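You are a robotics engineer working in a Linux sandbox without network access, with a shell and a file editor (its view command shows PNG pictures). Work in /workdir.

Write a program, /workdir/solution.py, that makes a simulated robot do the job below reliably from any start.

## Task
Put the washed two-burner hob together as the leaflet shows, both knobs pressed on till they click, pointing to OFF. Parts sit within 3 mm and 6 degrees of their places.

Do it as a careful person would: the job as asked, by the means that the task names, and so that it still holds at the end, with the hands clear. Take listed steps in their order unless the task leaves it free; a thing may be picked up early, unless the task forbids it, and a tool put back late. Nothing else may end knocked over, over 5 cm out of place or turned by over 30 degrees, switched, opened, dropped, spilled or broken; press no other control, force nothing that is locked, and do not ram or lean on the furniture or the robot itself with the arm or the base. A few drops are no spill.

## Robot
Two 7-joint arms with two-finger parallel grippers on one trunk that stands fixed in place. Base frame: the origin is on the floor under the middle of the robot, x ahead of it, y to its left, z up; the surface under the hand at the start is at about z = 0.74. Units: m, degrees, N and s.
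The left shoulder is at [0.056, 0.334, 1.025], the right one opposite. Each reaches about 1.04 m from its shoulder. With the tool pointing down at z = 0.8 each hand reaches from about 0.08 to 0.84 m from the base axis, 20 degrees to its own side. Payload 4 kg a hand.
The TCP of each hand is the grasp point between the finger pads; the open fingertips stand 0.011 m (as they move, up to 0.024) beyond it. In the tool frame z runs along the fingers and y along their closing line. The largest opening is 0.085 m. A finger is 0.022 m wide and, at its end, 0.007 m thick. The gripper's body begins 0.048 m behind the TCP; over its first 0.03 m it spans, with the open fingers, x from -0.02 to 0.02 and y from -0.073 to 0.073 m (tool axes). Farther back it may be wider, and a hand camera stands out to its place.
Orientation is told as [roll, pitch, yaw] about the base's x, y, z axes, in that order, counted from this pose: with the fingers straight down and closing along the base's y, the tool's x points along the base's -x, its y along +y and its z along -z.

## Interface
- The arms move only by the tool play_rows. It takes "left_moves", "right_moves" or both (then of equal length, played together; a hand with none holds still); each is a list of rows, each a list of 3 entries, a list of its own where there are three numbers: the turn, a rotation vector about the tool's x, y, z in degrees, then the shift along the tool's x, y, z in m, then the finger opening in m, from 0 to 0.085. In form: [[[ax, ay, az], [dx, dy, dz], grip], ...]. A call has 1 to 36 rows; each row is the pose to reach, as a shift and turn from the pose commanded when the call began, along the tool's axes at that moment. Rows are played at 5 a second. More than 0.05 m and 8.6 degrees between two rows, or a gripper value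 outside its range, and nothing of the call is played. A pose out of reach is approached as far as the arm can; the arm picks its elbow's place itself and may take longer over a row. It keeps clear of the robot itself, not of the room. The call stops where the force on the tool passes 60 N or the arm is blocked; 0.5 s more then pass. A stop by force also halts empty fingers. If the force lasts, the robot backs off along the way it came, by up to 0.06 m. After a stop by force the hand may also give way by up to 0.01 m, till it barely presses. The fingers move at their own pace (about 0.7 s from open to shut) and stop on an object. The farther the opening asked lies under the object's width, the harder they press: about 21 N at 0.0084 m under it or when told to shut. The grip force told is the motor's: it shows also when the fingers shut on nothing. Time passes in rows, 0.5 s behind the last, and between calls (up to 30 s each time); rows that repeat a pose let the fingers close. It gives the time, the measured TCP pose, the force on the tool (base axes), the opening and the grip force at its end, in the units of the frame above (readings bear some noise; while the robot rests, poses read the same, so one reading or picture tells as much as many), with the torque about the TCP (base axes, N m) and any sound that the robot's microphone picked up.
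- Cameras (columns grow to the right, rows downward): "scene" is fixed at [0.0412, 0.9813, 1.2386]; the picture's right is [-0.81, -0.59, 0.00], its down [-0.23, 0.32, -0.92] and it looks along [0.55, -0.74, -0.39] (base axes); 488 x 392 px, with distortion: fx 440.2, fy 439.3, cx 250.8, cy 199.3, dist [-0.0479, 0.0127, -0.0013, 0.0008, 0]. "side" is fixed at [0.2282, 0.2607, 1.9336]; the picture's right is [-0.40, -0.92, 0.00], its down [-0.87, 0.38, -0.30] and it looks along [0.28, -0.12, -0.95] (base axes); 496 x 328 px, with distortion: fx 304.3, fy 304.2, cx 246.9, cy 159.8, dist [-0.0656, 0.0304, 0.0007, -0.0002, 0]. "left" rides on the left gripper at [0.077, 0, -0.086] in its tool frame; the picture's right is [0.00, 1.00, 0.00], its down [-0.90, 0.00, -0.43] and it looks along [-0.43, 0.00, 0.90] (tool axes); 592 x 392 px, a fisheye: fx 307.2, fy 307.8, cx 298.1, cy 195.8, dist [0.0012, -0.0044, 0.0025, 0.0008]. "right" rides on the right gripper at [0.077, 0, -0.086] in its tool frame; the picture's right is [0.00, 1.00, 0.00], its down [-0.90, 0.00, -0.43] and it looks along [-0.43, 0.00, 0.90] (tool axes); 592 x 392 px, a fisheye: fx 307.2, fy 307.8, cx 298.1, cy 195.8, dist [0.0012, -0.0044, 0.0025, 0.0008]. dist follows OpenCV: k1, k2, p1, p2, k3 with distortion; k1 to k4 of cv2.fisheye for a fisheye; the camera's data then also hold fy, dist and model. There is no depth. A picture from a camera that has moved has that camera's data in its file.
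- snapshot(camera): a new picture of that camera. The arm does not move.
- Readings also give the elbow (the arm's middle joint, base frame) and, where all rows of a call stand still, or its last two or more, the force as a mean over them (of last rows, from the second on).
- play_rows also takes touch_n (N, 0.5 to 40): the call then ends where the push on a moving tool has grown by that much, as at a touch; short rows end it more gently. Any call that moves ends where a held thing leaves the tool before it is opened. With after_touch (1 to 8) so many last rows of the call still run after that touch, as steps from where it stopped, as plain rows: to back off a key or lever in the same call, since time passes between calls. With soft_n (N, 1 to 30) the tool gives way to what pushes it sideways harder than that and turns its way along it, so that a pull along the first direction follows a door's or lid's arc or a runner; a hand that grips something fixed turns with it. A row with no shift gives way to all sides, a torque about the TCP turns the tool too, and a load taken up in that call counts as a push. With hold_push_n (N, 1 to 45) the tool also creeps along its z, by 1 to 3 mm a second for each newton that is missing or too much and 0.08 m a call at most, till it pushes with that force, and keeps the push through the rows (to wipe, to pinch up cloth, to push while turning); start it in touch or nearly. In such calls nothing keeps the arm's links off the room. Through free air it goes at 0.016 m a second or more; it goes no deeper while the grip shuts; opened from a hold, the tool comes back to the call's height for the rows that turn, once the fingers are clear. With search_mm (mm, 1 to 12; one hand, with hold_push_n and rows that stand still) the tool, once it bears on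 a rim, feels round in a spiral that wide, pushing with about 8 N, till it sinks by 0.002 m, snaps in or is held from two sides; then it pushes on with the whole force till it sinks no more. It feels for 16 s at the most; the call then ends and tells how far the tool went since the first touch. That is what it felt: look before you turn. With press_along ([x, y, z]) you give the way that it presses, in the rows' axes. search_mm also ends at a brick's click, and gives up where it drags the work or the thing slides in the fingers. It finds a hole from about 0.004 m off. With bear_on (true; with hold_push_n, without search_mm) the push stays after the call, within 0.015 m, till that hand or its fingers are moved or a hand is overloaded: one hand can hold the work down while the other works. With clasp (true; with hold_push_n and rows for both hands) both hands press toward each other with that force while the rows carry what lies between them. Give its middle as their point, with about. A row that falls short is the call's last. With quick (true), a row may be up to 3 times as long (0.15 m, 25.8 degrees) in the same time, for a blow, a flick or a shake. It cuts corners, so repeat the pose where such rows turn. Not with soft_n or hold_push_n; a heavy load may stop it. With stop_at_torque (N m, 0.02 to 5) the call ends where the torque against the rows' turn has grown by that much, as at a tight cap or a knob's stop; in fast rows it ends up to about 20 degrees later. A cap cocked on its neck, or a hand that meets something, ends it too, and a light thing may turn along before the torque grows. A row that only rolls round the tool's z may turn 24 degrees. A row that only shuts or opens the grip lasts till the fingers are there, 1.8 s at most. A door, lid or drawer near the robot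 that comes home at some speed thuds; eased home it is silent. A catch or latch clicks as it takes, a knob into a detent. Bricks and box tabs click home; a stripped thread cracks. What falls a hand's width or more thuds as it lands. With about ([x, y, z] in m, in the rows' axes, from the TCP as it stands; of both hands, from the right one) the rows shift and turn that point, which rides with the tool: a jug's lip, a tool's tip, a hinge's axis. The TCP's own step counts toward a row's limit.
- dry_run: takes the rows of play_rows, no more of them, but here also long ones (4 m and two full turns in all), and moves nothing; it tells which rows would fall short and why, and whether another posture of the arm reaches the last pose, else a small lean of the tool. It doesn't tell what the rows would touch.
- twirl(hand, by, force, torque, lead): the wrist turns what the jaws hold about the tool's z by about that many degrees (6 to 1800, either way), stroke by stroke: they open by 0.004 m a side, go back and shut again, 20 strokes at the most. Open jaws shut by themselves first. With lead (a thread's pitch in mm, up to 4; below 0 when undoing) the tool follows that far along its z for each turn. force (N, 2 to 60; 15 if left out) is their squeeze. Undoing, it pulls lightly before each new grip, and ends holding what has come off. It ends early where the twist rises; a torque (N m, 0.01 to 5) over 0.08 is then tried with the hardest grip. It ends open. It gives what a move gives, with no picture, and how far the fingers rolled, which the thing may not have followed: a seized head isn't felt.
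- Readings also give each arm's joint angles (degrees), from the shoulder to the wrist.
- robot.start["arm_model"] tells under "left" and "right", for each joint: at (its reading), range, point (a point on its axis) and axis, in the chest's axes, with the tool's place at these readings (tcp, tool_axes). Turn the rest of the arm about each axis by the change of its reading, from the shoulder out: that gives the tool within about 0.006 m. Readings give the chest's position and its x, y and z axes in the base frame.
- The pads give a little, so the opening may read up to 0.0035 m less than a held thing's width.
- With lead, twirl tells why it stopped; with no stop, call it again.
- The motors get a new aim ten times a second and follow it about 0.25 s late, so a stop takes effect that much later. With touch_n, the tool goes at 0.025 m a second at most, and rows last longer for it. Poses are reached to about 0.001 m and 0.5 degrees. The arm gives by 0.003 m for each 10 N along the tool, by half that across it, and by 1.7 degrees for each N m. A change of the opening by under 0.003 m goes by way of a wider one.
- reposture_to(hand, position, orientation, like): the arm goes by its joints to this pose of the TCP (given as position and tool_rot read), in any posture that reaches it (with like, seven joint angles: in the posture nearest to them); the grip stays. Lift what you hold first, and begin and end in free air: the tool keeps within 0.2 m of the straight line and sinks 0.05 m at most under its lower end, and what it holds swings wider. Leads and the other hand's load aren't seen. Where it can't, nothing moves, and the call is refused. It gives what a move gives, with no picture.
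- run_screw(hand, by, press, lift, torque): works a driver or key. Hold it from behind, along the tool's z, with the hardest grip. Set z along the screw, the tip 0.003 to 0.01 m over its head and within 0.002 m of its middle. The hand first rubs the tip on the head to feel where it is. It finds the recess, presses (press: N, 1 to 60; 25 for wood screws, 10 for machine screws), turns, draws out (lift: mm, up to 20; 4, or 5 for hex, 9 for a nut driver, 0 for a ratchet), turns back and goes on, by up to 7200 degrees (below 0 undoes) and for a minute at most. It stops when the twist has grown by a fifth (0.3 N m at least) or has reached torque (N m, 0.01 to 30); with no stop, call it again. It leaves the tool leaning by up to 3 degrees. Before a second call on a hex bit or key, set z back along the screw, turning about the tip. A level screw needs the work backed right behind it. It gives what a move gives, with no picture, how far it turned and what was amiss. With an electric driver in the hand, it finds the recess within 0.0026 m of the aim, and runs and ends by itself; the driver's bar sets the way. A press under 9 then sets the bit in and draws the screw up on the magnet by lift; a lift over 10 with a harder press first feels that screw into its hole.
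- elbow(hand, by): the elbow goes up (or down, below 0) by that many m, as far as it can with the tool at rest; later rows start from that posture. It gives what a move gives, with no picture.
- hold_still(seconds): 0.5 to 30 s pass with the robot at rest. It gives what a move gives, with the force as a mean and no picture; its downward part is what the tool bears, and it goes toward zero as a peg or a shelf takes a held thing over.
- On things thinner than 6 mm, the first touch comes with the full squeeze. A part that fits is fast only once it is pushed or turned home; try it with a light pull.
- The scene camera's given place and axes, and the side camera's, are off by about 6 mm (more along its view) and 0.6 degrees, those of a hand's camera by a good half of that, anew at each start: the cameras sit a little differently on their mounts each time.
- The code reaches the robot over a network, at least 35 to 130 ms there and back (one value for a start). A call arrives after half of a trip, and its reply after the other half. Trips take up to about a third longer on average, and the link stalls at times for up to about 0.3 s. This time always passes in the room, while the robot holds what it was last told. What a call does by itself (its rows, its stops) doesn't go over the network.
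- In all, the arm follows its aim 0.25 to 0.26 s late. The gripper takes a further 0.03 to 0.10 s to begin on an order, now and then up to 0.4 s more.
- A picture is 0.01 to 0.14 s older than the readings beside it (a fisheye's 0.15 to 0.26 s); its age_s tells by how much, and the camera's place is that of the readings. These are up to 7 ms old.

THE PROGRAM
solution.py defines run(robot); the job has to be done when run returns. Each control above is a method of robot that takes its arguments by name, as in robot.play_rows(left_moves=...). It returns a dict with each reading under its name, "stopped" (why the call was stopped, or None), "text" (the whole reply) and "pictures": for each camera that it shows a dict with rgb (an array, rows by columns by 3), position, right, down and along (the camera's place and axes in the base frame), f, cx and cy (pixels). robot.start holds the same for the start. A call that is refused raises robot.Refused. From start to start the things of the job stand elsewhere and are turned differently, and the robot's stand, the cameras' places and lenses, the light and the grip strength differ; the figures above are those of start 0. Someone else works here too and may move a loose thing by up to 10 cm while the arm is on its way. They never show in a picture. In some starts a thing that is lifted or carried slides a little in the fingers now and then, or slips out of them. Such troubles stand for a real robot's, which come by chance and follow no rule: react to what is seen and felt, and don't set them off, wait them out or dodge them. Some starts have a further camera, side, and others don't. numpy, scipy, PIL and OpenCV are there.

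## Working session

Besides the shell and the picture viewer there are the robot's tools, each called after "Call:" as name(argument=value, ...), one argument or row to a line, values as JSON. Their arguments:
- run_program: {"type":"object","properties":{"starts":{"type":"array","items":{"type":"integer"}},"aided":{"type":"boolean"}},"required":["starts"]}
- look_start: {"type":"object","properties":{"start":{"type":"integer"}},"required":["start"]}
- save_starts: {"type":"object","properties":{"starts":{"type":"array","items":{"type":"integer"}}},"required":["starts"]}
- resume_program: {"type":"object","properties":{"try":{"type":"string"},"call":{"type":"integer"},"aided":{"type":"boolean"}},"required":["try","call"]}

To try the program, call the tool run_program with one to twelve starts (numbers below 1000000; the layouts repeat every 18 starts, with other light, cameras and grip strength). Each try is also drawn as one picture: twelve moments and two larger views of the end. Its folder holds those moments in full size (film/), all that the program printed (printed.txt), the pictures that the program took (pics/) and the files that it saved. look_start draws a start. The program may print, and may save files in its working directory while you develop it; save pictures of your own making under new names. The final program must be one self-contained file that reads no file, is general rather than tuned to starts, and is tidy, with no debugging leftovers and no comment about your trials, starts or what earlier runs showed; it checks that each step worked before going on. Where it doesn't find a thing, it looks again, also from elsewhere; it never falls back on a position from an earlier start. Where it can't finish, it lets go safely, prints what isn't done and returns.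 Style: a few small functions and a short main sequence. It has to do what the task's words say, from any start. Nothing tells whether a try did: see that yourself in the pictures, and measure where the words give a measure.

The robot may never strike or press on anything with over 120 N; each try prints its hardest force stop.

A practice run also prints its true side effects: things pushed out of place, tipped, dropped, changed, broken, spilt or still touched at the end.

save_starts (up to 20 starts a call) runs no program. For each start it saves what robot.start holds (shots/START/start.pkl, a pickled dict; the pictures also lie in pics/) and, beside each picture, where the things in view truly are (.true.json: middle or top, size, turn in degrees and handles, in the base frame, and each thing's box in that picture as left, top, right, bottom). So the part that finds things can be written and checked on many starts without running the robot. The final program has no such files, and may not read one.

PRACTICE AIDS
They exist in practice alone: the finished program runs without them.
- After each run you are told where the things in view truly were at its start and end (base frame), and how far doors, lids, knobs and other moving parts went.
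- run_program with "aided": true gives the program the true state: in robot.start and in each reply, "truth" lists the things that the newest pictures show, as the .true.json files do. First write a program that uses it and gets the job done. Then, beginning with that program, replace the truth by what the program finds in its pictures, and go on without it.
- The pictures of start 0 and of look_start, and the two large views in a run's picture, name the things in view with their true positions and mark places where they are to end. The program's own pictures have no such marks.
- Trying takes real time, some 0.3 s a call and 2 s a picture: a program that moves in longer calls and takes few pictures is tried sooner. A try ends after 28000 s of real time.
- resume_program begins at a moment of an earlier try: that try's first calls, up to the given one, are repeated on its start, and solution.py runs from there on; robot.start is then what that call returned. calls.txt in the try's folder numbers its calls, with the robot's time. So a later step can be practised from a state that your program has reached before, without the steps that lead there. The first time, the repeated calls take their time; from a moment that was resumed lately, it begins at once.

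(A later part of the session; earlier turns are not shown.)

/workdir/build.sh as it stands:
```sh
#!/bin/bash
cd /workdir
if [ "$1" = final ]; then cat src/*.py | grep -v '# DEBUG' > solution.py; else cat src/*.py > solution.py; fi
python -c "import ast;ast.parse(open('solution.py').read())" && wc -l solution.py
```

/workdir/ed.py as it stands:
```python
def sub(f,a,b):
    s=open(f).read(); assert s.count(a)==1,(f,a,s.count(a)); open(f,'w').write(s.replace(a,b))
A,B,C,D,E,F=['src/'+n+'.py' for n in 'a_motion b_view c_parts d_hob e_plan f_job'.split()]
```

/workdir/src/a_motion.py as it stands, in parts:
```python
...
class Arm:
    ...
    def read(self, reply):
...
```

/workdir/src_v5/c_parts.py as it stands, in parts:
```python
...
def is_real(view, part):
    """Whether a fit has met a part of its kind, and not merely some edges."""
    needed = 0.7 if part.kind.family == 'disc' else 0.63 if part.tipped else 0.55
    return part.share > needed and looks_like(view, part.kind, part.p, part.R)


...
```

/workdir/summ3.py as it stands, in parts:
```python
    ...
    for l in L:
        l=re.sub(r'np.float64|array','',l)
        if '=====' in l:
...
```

```bash
cd /workdir && python summ3.py 030; sed 's/np.float64//g;s/array//g' runs/030_start8/notes.txt | cut -c1-200 | head -90
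```

```text
## 030_start8 807s #53 
     right small cup: s n70 Y71 s Y70 g drop c c c s n70 n62 n77 n61 s Y76 g swing70 s n0 n71 n74 s n11 n71 Y71 g swing2 s Y1 g c
[264s #12] cal right [ 1.4  3.   0.6 -0.5 -0.1 -0.1] [691.3  22.1 807.1] 0.002 1 0.791
[296s #16] cal left [ 0.7  1.1 -3.3 -0.1 -0.2  0.3] [691.7  23.6 804.4] 0.09 1 0.664
[296s #16] seen 10 [(0.88, 'rest'), (0.9, 'rest'), (0.91, 'dish')]
[296s #16] ===== right small cup
[343s #17] search [ 0.692 -0.111  0.804] 20 [] [([0.66, -0.089], [0.757, 0.834], 84.0, 71)]
[362s #18] suspect [ 0.674 -0.097  0.793] 68.539 0.685 [([0.66, -0.089], [0.757, 0.834], 84.0, 71)]
[362s #18]   again [ 0.676 -0.097  0.79 ] 70.275 0.624 False
[380s #19] suspect [ 0.674 -0.097  0.795] 68.914 0.706 [([0.66, -0.089], [0.757, 0.834], 84.0, 71)]
[380s #19]   again [ 0.676 -0.097  0.79 ] 70.506 0.638 True
[394s #20] look left [ 0.676 -0.097  0.79 ] []
[405s #21] search [ 0.676 -0.097  0.804] 20 [] [([0.66, -0.089], [0.757, 0.834], 84.0, 71)]
[426s #22] suspect [ 0.675 -0.097  0.793] 69.426 0.725 [([0.66, -0.089], [0.757, 0.834], 84.0, 71)]
[426s #22]   again [ 0.676 -0.097  0.79 ] 70.041 0.669 True
[440s #23] look left [ 0.676 -0.097  0.79 ] [('small cup', 0.66, 2, 73)]
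[446s #24] near [ 0.55  -0.804 -0.818] 0.757
[450s #24] down False [ 0.4 -1.7  2.9] lean 24.0 twist 175.844 cost 99.619
[451s #24] grip 47.8 38.3
[454s #24] STOP stopped in row 5 (left hand): the held thing left the tool; the commanded pose is now the measured one
[454s #24] resync left [-0.058 -0.907  0.   ] [ 0.007 -0.135  0.111]
[454s #24] TROUBLE the left arm did not get to [ 0.652 -0.087  0.897]: stopped in row 5 (left hand): the held thing left the tool; the commanded pose is now the measured one [ 0.652 -0.088  0.895]
[460s #25] check [-0.9 -0.1 -3. ] [ 0.632 -0.125  0.   ] 0.441 [([0.69, -0.074], [0.759, 0.832], 82.0, 71)]
[469s #26] check [-3.7  0.9  0.7] [ 1.1  3.1 -0. ] 0.396 [([0.69, -0.074], [0.759, 0.832], 82.0, 71)]
[479s #27] check [-0.5  1.4 -1.6] [ 1.5 -0.1 -0. ] 0.313 [([0.69, -0.074], [0.759, 0.832], 82.0, 71)]
[498s #28] search [ 0.678 -0.1    0.804] 20 [] [([0.69, -0.074], [0.759, 0.832], 82.0, 71)]
[518s #29] suspect [ 0.674 -0.076  0.795] 63.941 0.638 [([0.69, -0.074], [0.759, 0.832], 82.0, 71)]
[518s #29]   again [ 0.672 -0.074  0.794] 69.562 0.52 False
[524s #30] suspect [ 0.661 -0.081  0.822] 62.933 0.638 [([0.69, -0.074], [0.759, 0.832], 82.0, 71)]
[524s #30]   again [ 0.659 -0.08   0.825] 62.239 0.489 False
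[537s #31] suspect [ 0.673 -0.076  0.794] 68.297 0.741 [([0.69, -0.074], [0.759, 0.832], 82.0, 71)]
[537s #31]   again [ 0.67  -0.074  0.793] 76.788 0.622 False
[546s #32] suspect [ 0.603 -0.217  0.823] 67.472 0.681 [([0.69, -0.074], [0.759, 0.832], 82.0, 71)]
[546s #32]   again [ 0.605 -0.227  0.807] 60.833 0.384 False
[552s #33] search [ 0.678 -0.1    0.804] 200 [] [([0.69, -0.074], [0.759, 0.832], 82.0, 71)]
[571s #34] suspect [ 0.673 -0.075  0.79 ] 70.068 0.827 [([0.69, -0.074], [0.759, 0.832], 82.0, 71)]
[571s #34]   again [ 0.67  -0.073  0.792] 76.245 0.654 True
[585s #35] look left [ 0.67  -0.073  0.792] [('small cup', 0.82, 3, 70)]
[593s #36] near [-0.491  0.109 -0.851] 0.734
[596s #36] down False [-0.1 -0.2  1.6] lean 24.0 twist 123.785 cost 66.9
[598s #36] grip 35.7 37.3
[609s #36] swung 70.395 23.705 [-15.2, 43.6, -28.2, 79.5, -5.5, 59.5, 91.3]
[614s #36] stood True -0.385 [-0.1  0.5  0.4]
[624s #37] search [0.577 0.203 0.804] 20 [] [([0.597, 0.197], [0.789, 0.862], 79.0, 71)]
[636s #38] suspect [0.643 0.167 0.831] 0.271 0.676 [([0.597, 0.197], [0.789, 0.862], 79.0, 71)]
[636s #38]   again [0.644 0.167 0.83 ] 0.287 0.496 False
[647s #39] suspect [0.579 0.198 0.819] 71.341 0.84 [([0.597, 0.197], [0.789, 0.862], 79.0, 71)]
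[647s #39]   again [0.58  0.198 0.818] 70.956 0.585 False
[664s #40] suspect [0.577 0.198 0.822] 71.491 0.801 [([0.597, 0.197], [0.789, 0.862], 79.0, 71)]
[664s #40]   again [0.579 0.198 0.818] 73.602 0.608 False
[670s #41] search [0.577 0.203 0.804] 200 [] [([0.597, 0.197], [0.789, 0.862], 79.0, 71)]
[683s #42] suspect [0.682 0.162 0.83 ] 13.732 0.801 [([0.597, 0.197], [0.789, 0.862], 79.0, 71)]
[683s #42]   again [0.686 0.165 0.832] 10.676 0.454 False
[691s #43] suspect [0.428 0.126 0.748] 69.623 0.685 [([0.597, 0.197], [0.789, 0.862], 79.0, 71)]
[691s #43]   again [0.425 0.127 0.746] 71.016 0.487 False
[703s #44] suspect [0.58  0.199 0.817] 70.706 0.873 [([0.597, 0.197], [0.789, 0.862], 79.0, 71)]
[703s #44]   again [0.58  0.199 0.817] 70.666 0.74 True
[709s #45] look left [0.58  0.199 0.817] [('small cup', 0.89, 0, 70), ('small crown', 0.8, 146, 0)]
[716s #46] near [0.026 0.152 0.182] 0.818
[720s #46] down False [0.455 0.841 0.909] lean 0.0 twist 192.559 cost 0.564
[721s #46] grip 48.0 38.9
[732s #46] swung 1.655 72.3 [-42.6, 70.4, -49.7, 78.7, -24.3, 68.0, 118.1]
[739s #46] stood True 2.875 [-0.4  0.   0.6]
[752s #47] search [0.577 0.203 0.804] 20 [] [([0.577, 0.205], [0.806, 0.843], -32.0, 0)]
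[760s #48] suspect [0.577 0.206 0.804] 0.005 0.954 [([0.577, 0.205], [0.806, 0.843], -32.0, 0)]
[760s #48]   again [0.577 0.206 0.804] 0.739 0.93 True
[775s #49] look right [0.577 0.206 0.804] [('small cup', 0.77, 2, 0)]
[781s #50] near [ 0.183  0.266 -0.087] 0.73
[784s #50] down False [-0.116 -0.062  0.912] lean 15.888 twist 14.323 cost 1.554
[786s #50] grip 47.7 38.5
[792s #51] in hand [-0.188 -0.612  0.124] [ 0.175  0.025 -0.051] 0.697 w 47.7
[795s #52] in hand [ 0.279 -0.286 -0.164] [ 0.123  0.092 -0.035] 0.62 w 47.7
[798s #52] above [-0.2  0.4 14.5]
[801s #52] seat True [-0.445 -0.292  0.299] [1.7 0.5 0.1]
[807s #53] check [-0.633 -0.096  0.127] [-0.171  0.292 -0.   ] 0.855 [([0.69, -0.112], [0.776, 0.813], -63.0, 0)]
```

```bash
cd /workdir && python - <<'EOF'
exec(open('ed.py').read())
sub(C,"0.63 if part.tipped","0.6 if part.tipped")
EOF
./build.sh
```

```text
1220 solution.py
```

Call:
run_program(
  starts=[30,31,32,33,34,35,36,37,38,39,40,41],
  aided=true,
)

```text
start 30: the program ran to its end; ended at 738 s after 488 calls; force stops 0; side effects: none; picture: runs/031_start30/film.png
truly, at the start (base frame, m): big burner cup middle [0.427, 0.233, 0.758], turned -92.0 degrees; spill dish middle [0.521, 0.494, 0.746], turned 21.0 degrees; big flame crown middle [0.401, -0.102, 0.748], turned -88.0 degrees; big burner disc middle [0.464, 0.329, 0.747], turned 62.0 degrees; pot rest middle [0.744, 0.399, 0.763], turned -111.0 degrees; small burner cup middle [0.386, -0.186, 0.758], turned 10.0 degrees; spill dish middle [0.547, -0.357, 0.746], turned -125.0 degrees; small flame crown middle [0.392, 0.153, 0.748], turned -170.0 degrees; small burner disc middle [0.396, -0.325, 0.747], turned 92.0 degrees; pot rest middle [0.801, -0.357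, 0.763], turned 51.0 degrees; control knob middle [0.403, 0.05, 0.751], turned -89.0 degrees; control knob middle [0.393, -0.017, 0.751], turned 53.0 degrees; two-burner hob middle [0.621, 0.023, 0.779], turned -90.0 degrees
truly, at the end (base frame, m): big burner cup middle [0.641, 0.157, 0.794], turned -93.0 degrees; spill dish middle [0.64, 0.158, 0.802], turned -25.0 degrees; big flame crown middle [0.641, 0.157, 0.815], turned -58.0 degrees; big burner disc middle [0.641, 0.157, 0.826], turned 47.0 degrees; pot rest middle [0.64, 0.157, 0.824], turned -90.0 degrees; small burner cup middle [0.641, -0.112, 0.794], turned 12.0 degrees; spill dish middle [0.641, -0.112, 0.802], turned -108.0 degrees; small flame crown middle [0.641, -0.113, 0.815], turned 160.0 degrees; small burner disc middle [0.642, -0.113, 0.826], turned 107.0 degrees; pot rest middle [0.641, -0.112, 0.824], turned 90.0 degrees; control knob middle [0.507, 0.073, 0.819], turned -90.0 degrees; control knob middle [0.507, -0.027, 0.819], turned -90.0 degrees

start 31: the program ran to its end; ended at 747 s after 504 calls; force stops 0; side effects: none; picture: runs/031_start31/film.png
truly, at the start (base frame, m): big burner cup middle [0.42, 0.383, 0.758], turned 105.0 degrees; spill dish middle [0.496, 0.664, 0.746], turned 79.0 degrees; big flame crown middle [0.418, 0.047, 0.748], turned -85.0 degrees; big burner disc middle [0.388, 0.521, 0.747], turned -12.0 degrees; pot rest middle [0.725, 0.559, 0.763], turned 9.0 degrees; small burner cup middle [0.407, -0.099, 0.758], turned -6.0 degrees; spill dish middle [0.638, -0.199, 0.746], turned -76.0 degrees; small flame crown middle [0.425, 0.303, 0.748], turned 3.0 degrees; small burner disc middle [0.445, -0.213, 0.747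], turned -156.0 degrees; pot rest middle [0.854, -0.241, 0.763], turned 150.0 degrees; control knob middle [0.415, 0.202, 0.751], turned -85.0 degrees; control knob middle [0.399, 0.119, 0.751], turned -84.0 degrees; two-burner hob middle [0.621, 0.172, 0.779], turned -90.0 degrees
truly, at the end (base frame, m): big burner cup middle [0.641, 0.307, 0.794], turned 90.0 degrees; spill dish middle [0.641, 0.307, 0.802], turned 48.0 degrees; big flame crown middle [0.641, 0.306, 0.815], turned -57.0 degrees; big burner disc middle [0.641, 0.306, 0.826], turned -41.0 degrees; pot rest middle [0.641, 0.307, 0.824], turned 0.0 degrees; small burner cup middle [0.641, 0.037, 0.794], turned 23.0 degrees; spill dish middle [0.641, 0.038, 0.802], turned -56.0 degrees; small flame crown middle [0.641, 0.037, 0.815], turned -13.0 degrees; small burner disc middle [0.641, 0.036, 0.826], turned -125.0 degrees; pot rest middle [0.64, 0.037, 0.824], turned -180.0 degrees; control knob middle [0.507, 0.222, 0.819], turned -90.0 degrees; control knob middle [0.507, 0.122, 0.819], turned -90.0 degrees

start 32: the program ran to its end; ended at 735 s after 491 calls; force stops 0; side effects: none; picture: runs/031_start32/film.png
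truly, at the start (base frame, m): big burner cup middle [0.416, 0.233, 0.758], turned -78.0 degrees; spill dish middle [0.644, 0.414, 0.746], turned 169.0 degrees; big flame crown middle [0.397, -0.096, 0.748], turned -66.0 degrees; big burner disc middle [0.391, 0.403, 0.747], turned -75.0 degrees; pot rest middle [0.895, 0.413, 0.763], turned -11.0 degrees; small burner cup middle [0.54, -0.286, 0.758], turned 155.0 degrees; spill dish middle [0.553, -0.423, 0.746], turned 175.0 degrees; small flame crown middle [0.413, 0.139, 0.748], turned -100.0 degrees; small burner disc middle [0.407, -0.367, 0.747], turned 125.0 degrees; pot rest middle [0.788, -0.444, 0.763], turned 24.0 degrees; control knob middle [0.437, 0.026, 0.751], turned -91.0 degrees; control knob middle [0.363, -0.01, 0.751], turned 131.0 degrees; two-burner hob middle [0.621, 0.023, 0.779], turned -90.0 degrees
truly, at the end (base frame, m): big burner cup middle [0.641, 0.158, 0.794], turned -78.0 degrees; spill dish middle [0.641, 0.157, 0.802], turned 147.0 degrees; big flame crown middle [0.64, 0.157, 0.815], turned -36.0 degrees; big burner disc middle [0.64, 0.157, 0.826], turned -106.0 degrees; pot rest middle [0.641, 0.157, 0.824], turned 0.0 degrees; small burner cup middle [0.641, -0.112, 0.794], turned 170.0 degrees; spill dish middle [0.641, -0.112, 0.802], turned -146.0 degrees; small flame crown middle [0.641, -0.112, 0.815], turned -130.0 degrees; small burner disc middle [0.641, -0.112, 0.826], turned 155.0 degrees; pot rest middle [0.641, -0.112, 0.824], turned 90.0 degrees; control knob middle [0.507, 0.073, 0.819], turned -90.0 degrees; control knob middle [0.507, -0.027, 0.819], turned -90.0 degrees

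start 33: the program ran to its end; ended at 740 s after 493 calls; force stops 0; side effects: none; picture: runs/031_start33/film.png
truly, at the start (base frame, m): big burner cup middle [0.459, 0.194, 0.758], turned -93.0 degrees; spill dish middle [0.605, 0.364, 0.746], turned 4.0 degrees; big flame crown middle [0.453, -0.142, 0.748], turned -90.0 degrees; big burner disc middle [0.452, 0.333, 0.747], turned 3.0 degrees; pot rest middle [0.822, 0.362, 0.763], turned -92.0 degrees; small burner cup middle [0.448, -0.23, 0.758], turned -102.0 degrees; spill dish middle [0.674, -0.521, 0.746], turned -172.0 degrees; small flame crown middle [0.455, 0.096, 0.748], turned -99.0 degrees; small burner disc middle [0.512, -0.324, 0.747], turned -96.0 degrees; pot rest middle [0.93, -0.412, 0.763], turned 93.0 degrees; control knob middle [0.479, 0.023, 0.751], turned -24.0 degrees; control knob middle [0.46, -0.053, 0.751], turned -118.0 degrees; two-burner hob middle [0.671, -0.027, 0.779], turned -90.0 degrees
truly, at the end (base frame, m): big burner cup middle [0.691, 0.108, 0.794], turned -93.0 degrees; spill dish middle [0.692, 0.107, 0.802], turned -26.0 degrees; big flame crown middle [0.692, 0.108, 0.815], turned -60.0 degrees; big burner disc middle [0.692, 0.107, 0.826], turned -15.0 degrees; pot rest middle [0.692, 0.108, 0.824], turned -90.0 degrees; small burner cup middle [0.691, -0.162, 0.794], turned -101.0 degrees; spill dish middle [0.691, -0.162, 0.802], turned -146.0 degrees; small flame crown middle [0.691, -0.162, 0.815], turned -128.0 degrees; small burner disc middle [0.691, -0.162, 0.826], turned -81.0 degrees; pot rest middle [0.691, -0.162, 0.824], turned 90.0 degrees; control knob middle [0.557, 0.023, 0.819], turned -91.0 degrees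; control knob middle [0.557, -0.077, 0.819], turned -90.0 degrees

start 34: the program ran to its end; ended at 739 s after 491 calls; force stops 0; side effects: none; picture: runs/031_start34/film.png
truly, at the start (base frame, m): big burner cup middle [0.349, 0.303, 0.758], turned -83.0 degrees; spill dish middle [0.534, 0.474, 0.746], turned -73.0 degrees; big flame crown middle [0.373, -0.007, 0.748], turned -90.0 degrees; big burner disc middle [0.339, 0.419, 0.747], turned 137.0 degrees; pot rest middle [0.784, 0.486, 0.763], turned -17.0 degrees; small burner cup middle [0.35, -0.185, 0.758], turned -71.0 degrees; spill dish middle [0.515, -0.376, 0.746], turned -139.0 degrees; small flame crown middle [0.343, 0.193, 0.748], turned 50.0 degrees; small burner disc middle [0.346, -0.266, 0.747], turned 65.0 degrees; pot rest middle [0.811, -0.323, 0.763], turned 98.0 degrees; control knob middle [0.36, 0.096, 0.751], turned 15.0 degrees; control knob middle [0.372, -0.115, 0.751], turned 66.0 degrees; two-burner hob middle [0.571, 0.072, 0.779], turned -90.0 degrees
truly, at the end (base frame, m): big burner cup middle [0.591, 0.208, 0.794], turned -85.0 degrees; spill dish middle [0.59, 0.208, 0.802], turned -101.0 degrees; big flame crown middle [0.592, 0.207, 0.815], turned -60.0 degrees; big burner disc middle [0.592, 0.207, 0.826], turned 108.0 degrees; pot rest middle [0.591, 0.208, 0.824], turned 0.0 degrees; small burner cup middle [0.591, -0.062, 0.794], turned -72.0 degrees; spill dish middle [0.591, -0.063, 0.802], turned -108.0 degrees; small flame crown middle [0.592, -0.063, 0.815], turned 19.0 degrees; small burner disc middle [0.592, -0.063, 0.826], turned 80.0 degrees; pot rest middle [0.591, -0.063, 0.824], turned 89.0 degrees; control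 knob middle [0.457, 0.122, 0.819], turned -90.0 degrees; control knob middle [0.457, 0.022, 0.819], turned -90.0 degrees

start 35: the program ran to its end; ended at 873 s after 559 calls; force stops 0; side effects: none; picture: runs/031_start35/film.png
truly, at the start (base frame, m): big burner cup middle [0.397, 0.312, 0.758], turned -95.0 degrees; spill dish middle [0.592, 0.453, 0.746], turned 22.0 degrees; big flame crown middle [0.416, -0.027, 0.748], turned -111.0 degrees; big burner disc middle [0.422, 0.41, 0.747], turned -28.0 degrees; pot rest middle [0.812, 0.48, 0.763], turned -146.0 degrees; small burner cup middle [0.391, -0.115, 0.758], turned -87.0 degrees; spill dish middle [0.519, -0.405, 0.746], turned 17.0 degrees; small flame crown middle [0.416, 0.192, 0.748], turned -156.0 degrees; small burner disc middle [0.45, -0.265, 0.747], turned -90.0 degrees; pot rest middle [0.811, -0.313, 0.763], turned 5.0 degrees; control knob middle [0.395, 0.11, 0.751], turned 84.0 degrees; control knob middle [0.434, 0.051, 0.751], turned -66.0 degrees; two-burner hob middle [0.621, 0.073, 0.779], turned -90.0 degrees
truly, at the end (base frame, m): big burner cup middle [0.641, 0.208, 0.794], turned -109.0 degrees; spill dish middle [0.64, 0.208, 0.802], turned -11.0 degrees; big flame crown middle [0.64, 0.209, 0.815], turned -79.0 degrees; big burner disc middle [0.64, 0.21, 0.826], turned -45.0 degrees; pot rest middle [0.641, 0.207, 0.824], turned 180.0 degrees; small burner cup middle [0.641, -0.062, 0.794], turned -103.0 degrees; spill dish middle [0.642, -0.062, 0.802], turned 56.0 degrees; small flame crown middle [0.641, -0.062, 0.815], turned 173.0 degrees; small burner disc middle [0.641, -0.063, 0.826], turned -75.0 degrees; pot rest middle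 [0.641, -0.062, 0.824], turned -1.0 degrees; control knob middle [0.507, 0.123, 0.819], turned -90.0 degrees; control knob middle [0.507, 0.023, 0.819], turned -90.0 degrees

start 36: the program ran to its end; ended at 730 s after 478 calls; force stops 0; side effects: none; picture: runs/031_start36/film.png
truly, at the start (base frame, m): big burner cup middle [0.478, 0.562, 0.758], turned 19.0 degrees; spill dish middle [0.672, 0.563, 0.746], turned 87.0 degrees; big flame crown middle [0.461, -0.004, 0.748], turned -94.0 degrees; big burner disc middle [0.459, 0.408, 0.747], turned -116.0 degrees; pot rest middle [0.893, 0.491, 0.763], turned 169.0 degrees; small burner cup middle [0.446, -0.108, 0.758], turned -61.0 degrees; spill dish middle [0.584, -0.239, 0.746], turned -91.0 degrees; small flame crown middle [0.475, 0.312, 0.748], turned 3.0 degrees; small burner disc middle [0.447, -0.22, 0.747], turned 79.0 degrees; pot rest middle [0.792, -0.311, 0.763], turned 46.0 degrees; control knob middle [0.424, 0.084, 0.751], turned -16.0 degrees; control knob middle [0.485, 0.121, 0.751], turned -79.0 degrees; two-burner hob middle [0.671, 0.123, 0.779], turned -90.0 degrees
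truly, at the end (base frame, m): big burner cup middle [0.691, 0.258, 0.794], turned -9.0 degrees; spill dish middle [0.69, 0.258, 0.802], turned 50.0 degrees; big flame crown middle [0.692, 0.258, 0.815], turned -63.0 degrees; big burner disc middle [0.692, 0.257, 0.826], turned -131.0 degrees; pot rest middle [0.691, 0.258, 0.824], turned -180.0 degrees; small burner cup middle [0.691, -0.012, 0.794], turned -61.0 degrees; spill dish middle [0.691, -0.013, 0.802], turned -64.0 degrees; small flame crown middle [0.692, -0.012, 0.815], turned -29.0 degrees; small burner disc middle [0.691, -0.013, 0.826], turned 94.0 degrees; pot rest middle [0.691, -0.012, 0.824], turned 90.0 degrees; control knob middle [0.557, 0.073, 0.819], turned -90.0 degrees; control knob middle [0.557, 0.173, 0.819], turned -90.0 degrees

start 37: the program ran to its end; ended at 866 s after 562 calls; force stops 0; side effects: none; picture: runs/031_start37/film.png
truly, at the start (base frame, m): big burner cup middle [0.436, 0.263, 0.758], turned 152.0 degrees; spill dish middle [0.615, 0.354, 0.746], turned -69.0 degrees; big flame crown middle [0.463, -0.13, 0.748], turned -110.0 degrees; big burner disc middle [0.464, 0.374, 0.747], turned -11.0 degrees; pot rest middle [0.835, 0.395, 0.763], turned -104.0 degrees; small burner cup middle [0.46, -0.267, 0.758], turned -69.0 degrees; spill dish middle [0.601, -0.417, 0.746], turned -94.0 degrees; small flame crown middle [0.44, 0.171, 0.748], turned -27.0 degrees; small burner disc middle [0.473, -0.345, 0.747], turned 7.0 degrees; pot rest middle [0.838, -0.486, 0.763], turned -16.0 degrees; control knob middle [0.491, 0.059, 0.751], turned 93.0 degrees; control knob middle [0.463, -0.033, 0.751], turned -140.0 degrees; two-burner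 hob middle [0.671, -0.027, 0.779], turned -90.0 degrees
truly, at the end (base frame, m): big burner cup middle [0.691, 0.107, 0.794], turned 137.0 degrees; spill dish middle [0.691, 0.107, 0.802], turned -100.0 degrees; big flame crown middle [0.691, 0.107, 0.815], turned -80.0 degrees; big burner disc middle [0.691, 0.107, 0.826], turned -41.0 degrees; pot rest middle [0.69, 0.107, 0.824], turned -90.0 degrees; small burner cup middle [0.691, -0.162, 0.794], turned -69.0 degrees; spill dish middle [0.692, -0.161, 0.802], turned -77.0 degrees; small flame crown middle [0.691, -0.162, 0.815], turned -72.0 degrees; small burner disc middle [0.691, -0.161, 0.826], turned 22.0 degrees; pot rest middle [0.691, -0.161, 0.824], turned 0.0 degrees; control knob middle [0.557, 0.023, 0.819], turned -90.0 degrees; control knob middle [0.557, -0.077, 0.819], turned -90.0 degrees

start 38: the program ran to its end; ended at 745 s after 482 calls; force stops 0; side effects: none; picture: runs/031_start38/film.png
truly, at the start (base frame, m): big burner cup middle [0.421, 0.312, 0.758], turned -75.0 degrees; spill dish middle [0.56, 0.513, 0.746], turned 72.0 degrees; big flame crown middle [0.399, -0.05, 0.748], turned -82.0 degrees; big burner disc middle [0.382, 0.408, 0.747], turned -59.0 degrees; pot rest middle [0.783, 0.463, 0.763], turned -81.0 degrees; small burner cup middle [0.371, -0.169, 0.758], turned 13.0 degrees; spill dish middle [0.535, -0.327, 0.746], turned -90.0 degrees; small flame crown middle [0.403, 0.165, 0.748], turned -93.0 degrees; small burner disc middle [0.4, -0.267, 0.747], turned -130.0 degrees; pot rest middle [0.745, -0.352, 0.763], turned 47.0 degrees; control knob middle [0.376, 0.039, 0.751], turned 101.0 degrees; control knob middle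 [0.436, 0.039, 0.751], turned 30.0 degrees; two-burner hob middle [0.621, 0.072, 0.779], turned -90.0 degrees
truly, at the end (base frame, m): big burner cup middle [0.641, 0.207, 0.794], turned -90.0 degrees; spill dish middle [0.64, 0.208, 0.802], turned 34.0 degrees; big flame crown middle [0.642, 0.207, 0.815], turned -52.0 degrees; big burner disc middle [0.642, 0.208, 0.826], turned -90.0 degrees; pot rest middle [0.641, 0.208, 0.824], turned -90.0 degrees; small burner cup middle [0.641, -0.062, 0.794], turned 12.0 degrees; spill dish middle [0.641, -0.063, 0.802], turned -64.0 degrees; small flame crown middle [0.642, -0.062, 0.815], turned -122.0 degrees; small burner disc middle [0.642, -0.062, 0.826], turned -115.0 degrees; pot rest middle [0.641, -0.064, 0.824], turned 90.0 degrees; control knob middle [0.507, 0.022, 0.819], turned -89.0 degrees; control knob middle [0.507, 0.122, 0.819], turned -92.0 degrees

start 39: the program ran to its end; ended at 812 s after 505 calls; force stops 0; side effects: none; picture: runs/031_start39/film.png
truly, at the start (base frame, m): big burner cup middle [0.464, 0.269, 0.758], turned -167.0 degrees; spill dish middle [0.661, 0.514, 0.746], turned -78.0 degrees; big flame crown middle [0.472, 0.019, 0.748], turned -83.0 degrees; big burner disc middle [0.433, 0.438, 0.747], turned -103.0 degrees; pot rest middle [0.915, 0.52, 0.763], turned -164.0 degrees; small burner cup middle [0.452, -0.093, 0.758], turned 66.0 degrees; spill dish middle [0.589, -0.309, 0.746], turned -89.0 degrees; small flame crown middle [0.455, 0.524, 0.748], turned 114.0 degrees; small burner disc middle [0.454, -0.177, 0.747], turned 100.0 degrees; pot rest middle [0.805, -0.279, 0.763], turned 10.0 degrees; control knob middle [0.46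, 0.096, 0.751], turned 109.0 degrees; control knob middle [0.482, 0.167, 0.751], turned -110.0 degrees; two-burner hob middle [0.671, 0.123, 0.779], turned -90.0 degrees
truly, at the end (base frame, m): big burner cup middle [0.691, 0.258, 0.794], turned -167.0 degrees; spill dish middle [0.691, 0.258, 0.802], turned -93.0 degrees; big flame crown middle [0.692, 0.258, 0.815], turned -53.0 degrees; big burner disc middle [0.692, 0.258, 0.826], turned -134.0 degrees; pot rest middle [0.691, 0.258, 0.824], turned -180.0 degrees; small burner cup middle [0.691, -0.012, 0.794], turned 80.0 degrees; spill dish middle [0.691, -0.012, 0.802], turned -64.0 degrees; small flame crown middle [0.692, -0.012, 0.815], turned 55.0 degrees; small burner disc middle [0.692, -0.012, 0.826], turned 115.0 degrees; pot rest middle [0.691, -0.012, 0.824], turned 0.0 degrees; control knob middle [0.557, 0.073, 0.819], turned -90.0 degrees; control knob middle [0.557, 0.173, 0.819], turned -90.0 degrees

start 40: the program ran to its end; ended at 745 s after 490 calls; force stops 0; side effects: none; picture: runs/031_start40/film.png
truly, at the start (base frame, m): big burner cup middle [0.354, 0.185, 0.758], turned -162.0 degrees; spill dish middle [0.509, 0.355, 0.746], turned -98.0 degrees; big flame crown middle [0.366, -0.171, 0.748], turned -87.0 degrees; big burner disc middle [0.359, 0.369, 0.747], turned -84.0 degrees; pot rest middle [0.729, 0.41, 0.763], turned -129.0 degrees; small burner cup middle [0.343, -0.29, 0.758], turned 1.0 degrees; spill dish middle [0.501, -0.411, 0.746], turned -88.0 degrees; small flame crown middle [0.355, 0.101, 0.748], turned -102.0 degrees; small burner disc middle [0.369, -0.435, 0.747], turned 41.0 degrees; pot rest middle [0.77,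 -0.444, 0.763], turned 84.0 degrees; control knob middle [0.347, 0.027, 0.751], turned 50.0 degrees; control knob middle [0.377, -0.036, 0.751], turned -57.0 degrees; two-burner hob middle [0.571, -0.027, 0.779], turned -90.0 degrees
truly, at the end (base frame, m): big burner cup middle [0.591, 0.108, 0.794], turned -161.0 degrees; spill dish middle [0.591, 0.108, 0.802], turned -116.0 degrees; big flame crown middle [0.592, 0.108, 0.815], turned -57.0 degrees; big burner disc middle [0.591, 0.108, 0.826], turned -114.0 degrees; pot rest middle [0.59, 0.107, 0.824], turned 180.0 degrees; small burner cup middle [0.592, -0.162, 0.794], turned 15.0 degrees; spill dish middle [0.59, -0.162, 0.802], turned -64.0 degrees; small flame crown middle [0.592, -0.162, 0.815], turned -148.0 degrees; small burner disc middle [0.591, -0.163, 0.826], turned 71.0 degrees; pot rest middle [0.59, -0.162, 0.824], turned 90.0 degrees; control knob middle [0.457, 0.023, 0.819], turned -90.0 degrees; control knob middle [0.457, -0.077, 0.819], turned -91.0 degrees

start 41: the program ran to its end; ended at 778 s after 523 calls; force stops 0; side effects: none; picture: runs/031_start41/film.png
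truly, at the start (base frame, m): big burner cup middle [0.406, 0.264, 0.758], turned -92.0 degrees; spill dish middle [0.57, 0.586, 0.746], turned -71.0 degrees; big flame crown middle [0.414, 0.013, 0.748], turned -99.0 degrees; big burner disc middle [0.496, 0.422, 0.747], turned -92.0 degrees; pot rest middle [0.821, 0.501, 0.763], turned -108.0 degrees; small burner cup middle [0.388, -0.127, 0.758], turned -162.0 degrees; spill dish middle [0.521, -0.234, 0.746], turned -90.0 degrees; small flame crown middle [0.38, 0.488, 0.748], turned 123.0 degrees; small burner disc middle [0.392, -0.293, 0.747], turned -67.0 degrees; pot rest middle [0.781, -0.277, 0.763], turned -30.0 degrees; control knob middle [0.42, 0.187, 0.751], turned 26.0 degrees; control knob middle [0.424, 0.089, 0.751], turned -173.0 degrees; two-burner hob middle [0.621, 0.123, 0.779], turned -90.0 degrees
truly, at the end (base frame, m): big burner cup middle [0.641, 0.258, 0.794], turned -109.0 degrees; spill dish middle [0.642, 0.258, 0.802], turned -108.0 degrees; big flame crown middle [0.642, 0.257, 0.815], turned -70.0 degrees; big burner disc middle [0.642, 0.257, 0.826], turned -108.0 degrees; pot rest middle [0.641, 0.258, 0.824], turned -90.0 degrees; small burner cup middle [0.641, -0.012, 0.794], turned -161.0 degrees; spill dish middle [0.641, -0.012, 0.802], turned -64.0 degrees; small flame crown middle [0.641, -0.012, 0.815], turned 64.0 degrees; small burner disc middle [0.641, -0.013, 0.826], turned -52.0 degrees; pot rest middle [0.64, -0.012, 0.824], turned 0.0 degrees; control knob middle [0.507, 0.173, 0.819], turned -91.0 degrees; control knob middle [0.507, 0.073, 0.819], turned -90.0 degrees
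```

```bash
cd /workdir; python summ3.py 031; sed 's/np.float64//g;s/array//g' runs/031_start35/notes.txt | grep -A12 "===== left big crown\|===== left big disc\|===== inspect left big disc" | cut -c1-190 | head -70; grep "cal " runs/031_start35/notes.txt
```

```text
## 031_start30 733s #84 
## 031_start31 741s #89 
     right dish: moved s g c
     inspect left big disc: c c
## 031_start32 729s #85 
     left big crown: g c c
## 031_start33 734s #84 
     left knob: g push c
## 031_start34 734s #87 
     left big cup: moved s g c
## 031_start35 867s #96 
     left big crown: g c c
     left big disc: moved s g push c
     left knob: g c s Y0 g c
     inspect left big disc: c c
## 031_start36 724s #85 
     left big cup: g push c
     left big crown: g c c
## 031_start37 860s #95 
     left dish: moved s g c
     right dish: g c c c g drop c c c
     inspect right small disc: c c
## 031_start38 740s #85 
     left knob: g push c
     right knob: g push c
     inspect right small disc: c c
## 031_start39 806s #90 
     right small cup: g push c
     left dish: REACH g c
     right small crown: s n64 n54 s g c
     inspect right small disc: c c
## 031_start40 739s #85 
     right knob: g push c
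     inspect right small disc: c c
## 031_start41 773s #95 
     left big cup: moved s g c
[342s #38] ===== left big crown
[356s #39] look left [ 0.415 -0.027  0.741] [('knob', 0.99, 137, 0), ('knob', 0.93, 79, 0), ('big crown', 0.89, 2, 0)]
[367s #40] near [-0.185  0.012  0.558] 0.823
[370s #40] down False [ 0.757  0.243 -0.033] lean 0.014 twist 60.583 cost 0.267
[373s #40] grip 59.5 28.9
[380s #41] in hand [ 0.488 -0.348 -1.044] [-0.358  0.43   0.   ] 0.855 w 59.5
[382s #42] in hand [ 0.531  0.422 -0.364] [ 0.102  0.244 -0.002] 0.821 w 59.5
[386s #42] above [1.7 0.1 9.4]
[388s #42] seat True [ 0.691 -0.475  1.241] [-0.9 -0.3  0.5]
[394s #43] check [ 0.1 -1.4  3.1] [-1.166 -1.454 -0.   ] 0.702 [([0.643, 0.208], [0.807, 0.824], -81.0, 0)]
[398s #44] check [ 1.5 -0.3  0.8] [-0.323  0.504 -0.   ] 0.811 [([0.643, 0.208], [0.807, 0.824], -81.0, 0)]
[398s #44] ===== right small crown
[410s #45] look right [0.416 0.192 0.74 ] [('knob', 0.98, 141, 0), ('small crown', 0.88, 1, 0), ('knob', 0.87, 84, 0)]
--
[447s #49] ===== left big disc
[457s #50] look left [0.422 0.409 0.739] [('big disc', 0.99, 0, 0)]
[466s #51] near [-1.5  3.1 -3.3] 0.189
[466s #51] TROUBLE the big disc is no longer where it was [0.422 0.408 0.784]
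[474s #52] search [0.422 0.409 0.739] 20 [([0.45128267, 0.46619066, 0.74042825])] [([0.452, 0.468], [0.74, 0.754], -13.0, 0)]
[480s #53] look left [0.451 0.466 0.74 ] [('big disc', 0.96, 1, 0)]
[490s #54] near [ 0.011 -0.172  0.075] 0.967
[493s #54] down False [ 0.37  -0.071 -0.08 ] lean 0.007 twist 26.507 cost 0.26
[494s #54] grip 59.3 28.8
[500s #55] in hand [-0.97  -0.813  0.296] [ 0.514 -0.756  0.004] 0.985 w 59.3
[503s #56] in hand [-1.9 -0.1  0.6] [-0.   4.1  0. ] 0.956 w 59.3
[507s #56] above [-0.5  0.4  8.5]
[509s #56] seat True [1.2 0.6 3.1] [-0.8 -0.8  0.3]
--
[841s #92] ===== inspect left big disc
[852s #93] check [-1.2  0.9  2.7] [0.012 0.    0.   ] 0.756 [([0.64, 0.21], [0.819, 0.833], -45.0, 0)]
[858s #94] check [-0.9  1.9  0.6] [ 0.009 -0.001  0.   ] 0.867 [([0.64, 0.21], [0.819, 0.833], -45.0, 0)]
[858s #94] ===== inspect left rest
[864s #95] check [ 0.111 -0.072 -0.306] [ 0.178 -0.294 -0.168] 0.75 [([0.641, 0.207], [0.801, 0.847], 180.0, 0)]
[864s #95] ===== inspect left knob
[867s #96] check [-0.088 -0.525  1.416] [ 0.12  -0.402 -0.298] 0.911 [([0.507, 0.123], [0.808, 0.83], -90.0, 0)]
[61s #12] cal right [ 2.9 -2.8 -3.4 -0.  -0.3 -0.1] [640.6  73.2 806.2] -0.002 1 0.902
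[92s #16] cal left [ 0.3 -0.3  3.4  0.2  0.  -0.3] [640.8  71.9 805.3] 0.005 1 0.933
```

```bash
cd /workdir && f(){ sed 's/np.float64//g;s/array//g' runs/031_start$1/notes.txt | grep -A$3 "===== $2" | cut -c1-210; }; f 35 "left knob" 24; f 37 "right dish" 32; f 39 "left dish" 7; grep "seen" runs/031_start39/notes.txt;  f 39 "right small crown" 9
```

```text
[684s #72] ===== left knob
[697s #73] look left [0.394 0.111 0.74 ] [('knob', 0.96, 2, 0), ('knob', 0.92, 72, 0)]
[707s #74] near [-0.011  0.173 -0.113] 0.911
[710s #74] down False [-0.163 -0.049 -0.835] lean 0.003 twist 42.721 cost 0.963
[712s #74] grip 32.8 28.2
[722s #75] in hand [-0.722  1.108 -0.622] [ 0.233 -0.62   1.037] 0.855 w 32.8
[725s #76] in hand [-0.136  0.249  0.209] [-0.238  0.729 -0.136] 0.844 w 32.8
[728s #76] above [ 0.2 -0.9 14.1]
[731s #76] HEARD snap
[731s #76] seat True [ 0.032 -0.571  0.756] [ 0.5 -0.4 -0.4]
[732s #76] HEARD pop
[737s #77] check [0.159 0.039 0.186] [ 0.349 -0.065 -0.344] 0.8 [([0.507, 0.123], [0.808, 0.83], -90.0, 0)]
[746s #78] search [0.507 0.121 0.805] 20 [([0.43339618, 0.05034911, 0.73928692])] [([0.507, 0.123], [0.808, 0.83], -90.0, 0), ([0.434, 0.051], [0.74, 0.762], -66.0, 0)]
[752s #79] suspect [0.507 0.122 0.806] 0.009 0.933 [([0.507, 0.123], [0.808, 0.83], -90.0, 0), ([0.434, 0.051], [0.74, 0.762], -66.0, 0)]
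[752s #79]   again [0.507 0.122 0.807] 0.197 0.95 True
[756s #80] look left [0.507 0.122 0.807] [('knob', 0.94, 1, 0), ('knob', 0.93, 102, 0)]
[762s #81] near [-0.141  0.446 -0.103] 0.933
[766s #81] down False [-0.004 -0.259  0.134] lean 0.353 twist 116.082 cost 0.43
[767s #81] HEARD snap
[767s #81] grip 33.9 29.0
[768s #81] HEARD pop
[770s #82] in hand [0.1 0.2 1.9] [-0.029  0.139 -0.072] 0.959 w 32.1
[773s #83] in hand [ 0.345  0.436 -0.173] [-0.146  0.149 -0.012] 1.0 w 32.1
[776s #83] above [ 0.2  0.6 13.2]
[779s #83] HEARD snap
[309s #35] ===== right dish
[319s #36] look right [ 0.602 -0.418  0.741] [('dish', 0.78, 1, 0), ('small disc', 0.81, 147, 0)]
[330s #37] near [-0.101 -0.151  0.381] 0.831
[332s #37] down False [ 0.123 -0.477  1.114] lean 0.003 twist 62.991 cost 0.361
[333s #37] grip 17.3 32.1
[333s #37] rim 17.3
[337s #37] rim 17.4
[340s #37] rim 16.0
[343s #37] rim 15.8
[347s #37] rim 15.4
[350s #38] in hand [-3.3 -0.3 -0.5] [ 0.348 -0.194  0.001] 0.77 w 15.4
[356s #39] in hand [ 0.062 -0.193 -0.026] [-0.112  0.077 -0.   ] 0.747 w 15.4
[358s #40] in hand [ 0.141 -0.26  -0.066] [0.109 0.199 0.001] 0.754 w 15.4
[362s #40] above [-0.   0.6 21.2]
[365s #40] seat False [0.6 0.9 7.2] [-0.3  0.3 -1.7]
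[367s #40] centred [-0.1  0.   6.7]
[373s #41] check [ 2.   2.1 -0.5] [ 0.404 -0.918 -0.   ] 0.665 [([0.693, -0.161], [0.796, 0.809], -79.0, 0)]
[377s #42] check [ 1.8  1.9 -0.6] [ 0.523 -1.031 -0.   ] 0.701 [([0.693, -0.161], [0.796, 0.809], -79.0, 0)]
[386s #43] check [1.6 1.8 0.3] [ 0.234 -0.286  0.   ] 0.691 [([0.693, -0.161], [0.796, 0.809], -79.0, 0)]
[396s #44] look right [ 0.693 -0.161  0.797] [('dish', 0.71, 0, 0)]
[402s #45] near [-0.147  0.021  0.236] 0.588
[404s #45] down False [ 0.3 -0.1  1.8] lean 0.216 twist 204.92 cost 0.343
[406s #45] grip 16.8 32.0
[406s #45] rim 16.8
[409s #45] rim 16.4
[413s #45] rim 14.6
[415s #45] STOP stopped in row 5 (right hand): the held thing left the tool; the commanded pose is now the measured one
[415s #45] resync right [-0.646 -0.207  0.   ] [0.12  0.035 0.095]
[415s #45] TROUBLE the right arm did not get to [ 0.668 -0.226  0.867]: stopped in row 5 (right hand): the held thing left the tool; the commanded pose is now the measured one [ 0.667 -0.226  0.854]
[420s #46] check [ 1.2  2.5 -0.8] [ 0.461  0.092 -0.   ] 0.672 [([0.692, -0.161], [0.796, 0.809], -77.0, 0)]
[429s #47] check [1.4 1.9 0.2] [-0.086 -0.303  0.   ] 0.669 [([0.692, -0.161], [0.796, 0.809], -77.0, 0)]
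[438s #48] check [1.3 1.6 0.7] [-0.402 -0.139  0.   ] 0.701 [([0.692, -0.161], [0.796, 0.809], -77.0, 0)]
[438s #48] ===== left big crown
[222s #26] ===== left dish
[227s #26] resync left [-10.   -0.9  -0.3] [-0.252 -0.157  1.004]
[227s #26] reach failed left [0.643 0.581 0.889] [0.633 0.581 0.889]
[240s #27] look left [0.661 0.514 0.739] [('dish', 0.76, 0, 0)]
[249s #28] near [0.039 0.266 0.816] 0.742
[252s #28] down False [ 0.112 -0.124  0.322] lean 0.039 twist 171.218 cost 0.153
[253s #28] grip 17.0 31.5
[253s #28] rim 17.0
[97s #16] seen 13 [(0.57, 'small crown'), (0.87, 'dish'), (0.87, 'rest')]
[387s #43] ===== right small crown
[397s #44] look right [ 0.374 -0.316  0.741] [('small disc', 0.99, 162, 0)]
[405s #45] search [ 0.374 -0.316  0.739] 20 [([0.45453129, 0.52456087, 0.73849159])] [([0.455, 0.524], [0.74, 0.757], 114.0, 0)]
[421s #46] suspect [ 0.37  -0.433  0.761] 63.93 0.679 [([0.455, 0.524], [0.74, 0.757], 114.0, 0)]
[421s #46]   again [ 0.375 -0.439  0.75 ] 63.9 0.56 False
[430s #47] suspect [ 0.317 -0.461  0.758] 53.577 0.747 [([0.455, 0.524], [0.74, 0.757], 114.0, 0)]
[430s #47]   again [ 0.317 -0.463  0.755] 53.734 0.51 False
[440s #48] search [ 0.374 -0.316  0.739] 200 [([0.45453129, 0.52456087, 0.73849159])] [([0.455, 0.524], [0.74, 0.757], 114.0, 0)]
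[471s #49] look left [0.455 0.525 0.738] [('big disc', 0.95, 88, 0), ('small crown', 0.92, 1, 0)]
[480s #50] near [-0.034 -0.299 -0.266] 0.841
```

```bash
cd /workdir && grep -il "refus" runs/*/calls.txt runs/*/printed.txt runs/*/notes.txt 2>/dev/null | tail; grep -h "Warning" runs/0[23]*/printed.txt | sort | uniq -c | head; echo pops; for d in runs/02* runs/03*; do [ -f $d/notes.txt ] && grep -B1 -A1 "HEARD.*pop" $d/notes.txt | cut -c1-100 | tr '\n' '|' | sed "s#^#$d #" | grep . ; done; grep -h "] cal" runs/02[2-9]*/notes.txt runs/031*/notes.txt | awk '{print $NF}' | sort -n | head -5; grep -c "reach failed" runs/02[2-9]*/notes.txt runs/031*/notes.txt | grep -v ":0"
```

```text
runs/007_start0/printed.txt
runs/007_start15/printed.txt
pops
runs/021_start3 [304s #24] truth [([0.557, 0.173], [0.808, 0.83], -90.0, 0)]|[311s #24] HEARD pop|[311s #24] pull -1.3:3.1 -1.3:-0.1 -1.3:-4.5 -1.3:-5.4 1.9:0.2[pop]|--|[357s #26] truth [([0.557, 0.173], [0.808, 0.83], -84.0, 1)]|[367s #26] HEARD pop|[367s #26] pull -2.0:-0.4 -2.0:-1.9 -2.0:-3.4 -2.0:-6.2 -2.0:-7.8 -2.0:-6.8 3.8:-0.1[pop]|--|[410s #28] truth [([0.557, 0.173], [0.808, 0.83], -96.0, 0)]|[418s #28] HEARD pop|[418s #28] pull -1.7:1.4 -1.7:-0.7 -1.7:-4.1 -1.7:-6.3 -1.7:-6.6 2.8:-1.4[pop]|--|[466s #30] truth [([0.557, 0.173], [0.808, 0.83], -78.0, 0)]|[476s #30] HEARD pop|[476s #30] pull -1.4:2.1 -1.4:0.9 -1.4:0.1 -1.4:-2.1 -1.4:-2.3 -1.4:-3.7 -1.4:-5.6 4.8:0.7[pop]|--|[520s #32] truth [([0.557, 0.173], [0.808, 0.83], -90.0, 0)]|[526s #32] HEARD pop|[526s #32] pull -1.4:0.9 -1.4:-3.0 -1.4:-5.3 1.8:0.0[pop]|--|[573s #34] truth [([0.557, 0.173], [0.808, 0.83], -90.0, 0)]|[580s #34] HEARD pop|[580s #34] pull -1.6:0.2 -1.6:-1.8 -1.6:-4.8 -1.6:-6.1 1.9:-0.5[pop]|--|[627s #36] truth [([0.557, 0.173], [0.808, 0.83], -90.0, 1)]|[635s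 #36] HEARD pop|[635s #36] pull -1.7:1.7 -1.7:-1.0 -1.7:-1.4 -1.7:-5.8 -1.7:-7.6 3.8:0.4[pop]|--|[682s #38] truth [([0.557, 0.173], [0.808, 0.83], -89.0, 0)]|[693s #38] HEARD pop|[693s #38] pull -1.1:0.7 -1.1:-1.3 -1.1:-1.6 -1.1:-3.2 -1.1:-4.8 -1.1:-4.6 -1.1:-6.9 3.5:0.0[pop]|--|[737s #40] truth [([0.557, 0.173], [0.808, 0.83], -89.0, 0)]|[746s #40] HEARD pop|[746s #40] pull -1.0:1.8 -1.0:-0.9 -1.0:-1.2 -1.0:-3.0 -1.0:-4.0 -1.0:-6.2 3.3:0.1[pop]|--|[794s #42] truth [([0.557, 0.173], [0.808, 0.83], -89.0, 0)]|[801s #42] HEARD pop|[801s #42] pull -1.3:0.4 -1.3:-0.2 -1.3:-1.6 -1.3:-5.6 2.6:-0.6[pop]|
runs/026_start22 [894s #96] grip 32.0 26.4|[896s #96] HEARD pop|[898s #97] in hand [ 0.1 -1.2  2. ] [-0.058 -0.08   0.204] 0.961 w 32.0|
runs/026_start23 [922s #107] grip 32.9 29.8|[923s #107] HEARD pop|[926s #108] in hand [ 0.911  1.023 -0.121] [ 0.4  0.5 -1.6] 0.868 w 32.2|
runs/027_start0 [401s #47] grip 32.7 21.0|[402s #47] HEARD pop|[404s #48] in hand [-0.742  1.27  -0.036] [ 0.483 -0.369  1.184] 0.87 w 32.7|
runs/027_start7 [412s #46] seat True [-0.287 -0.52   0.462] [-0.6 -0.9  0.3]|[413s #46] HEARD pop|[417s #47] check [-0.1 -0.5  1.7] [ 0.269  0.19  -0.978] 0.931 [([0.557, 0.123], [0.808, 0.83], -91.|--|[448s #51] grip 33.9 32.0|[450s #51] HEARD pop|[452s #52] in hand [-0.064 -1.185  0.448] [0.081 0.126 1.155] 1.0 w 33.9|
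runs/031_start35 [731s #76] seat True [ 0.032 -0.571  0.756] [ 0.5 -0.4 -0.4]|[732s #76] HEARD pop|[737s #77] check [0.159 0.039 0.186] [ 0.349 -0.065 -0.344] 0.8 [([0.507, 0.123], [0.808, 0.83], -90|--|[767s #81] grip 33.9 29.0|[768s #81] HEARD pop|[770s #82] in hand [0.1 0.2 1.9] [-0.029  0.139 -0.072] 0.959 w 32.1|
0.829
0.852
0.853
0.858
0.861
runs/031_start39/notes.txt:1
```

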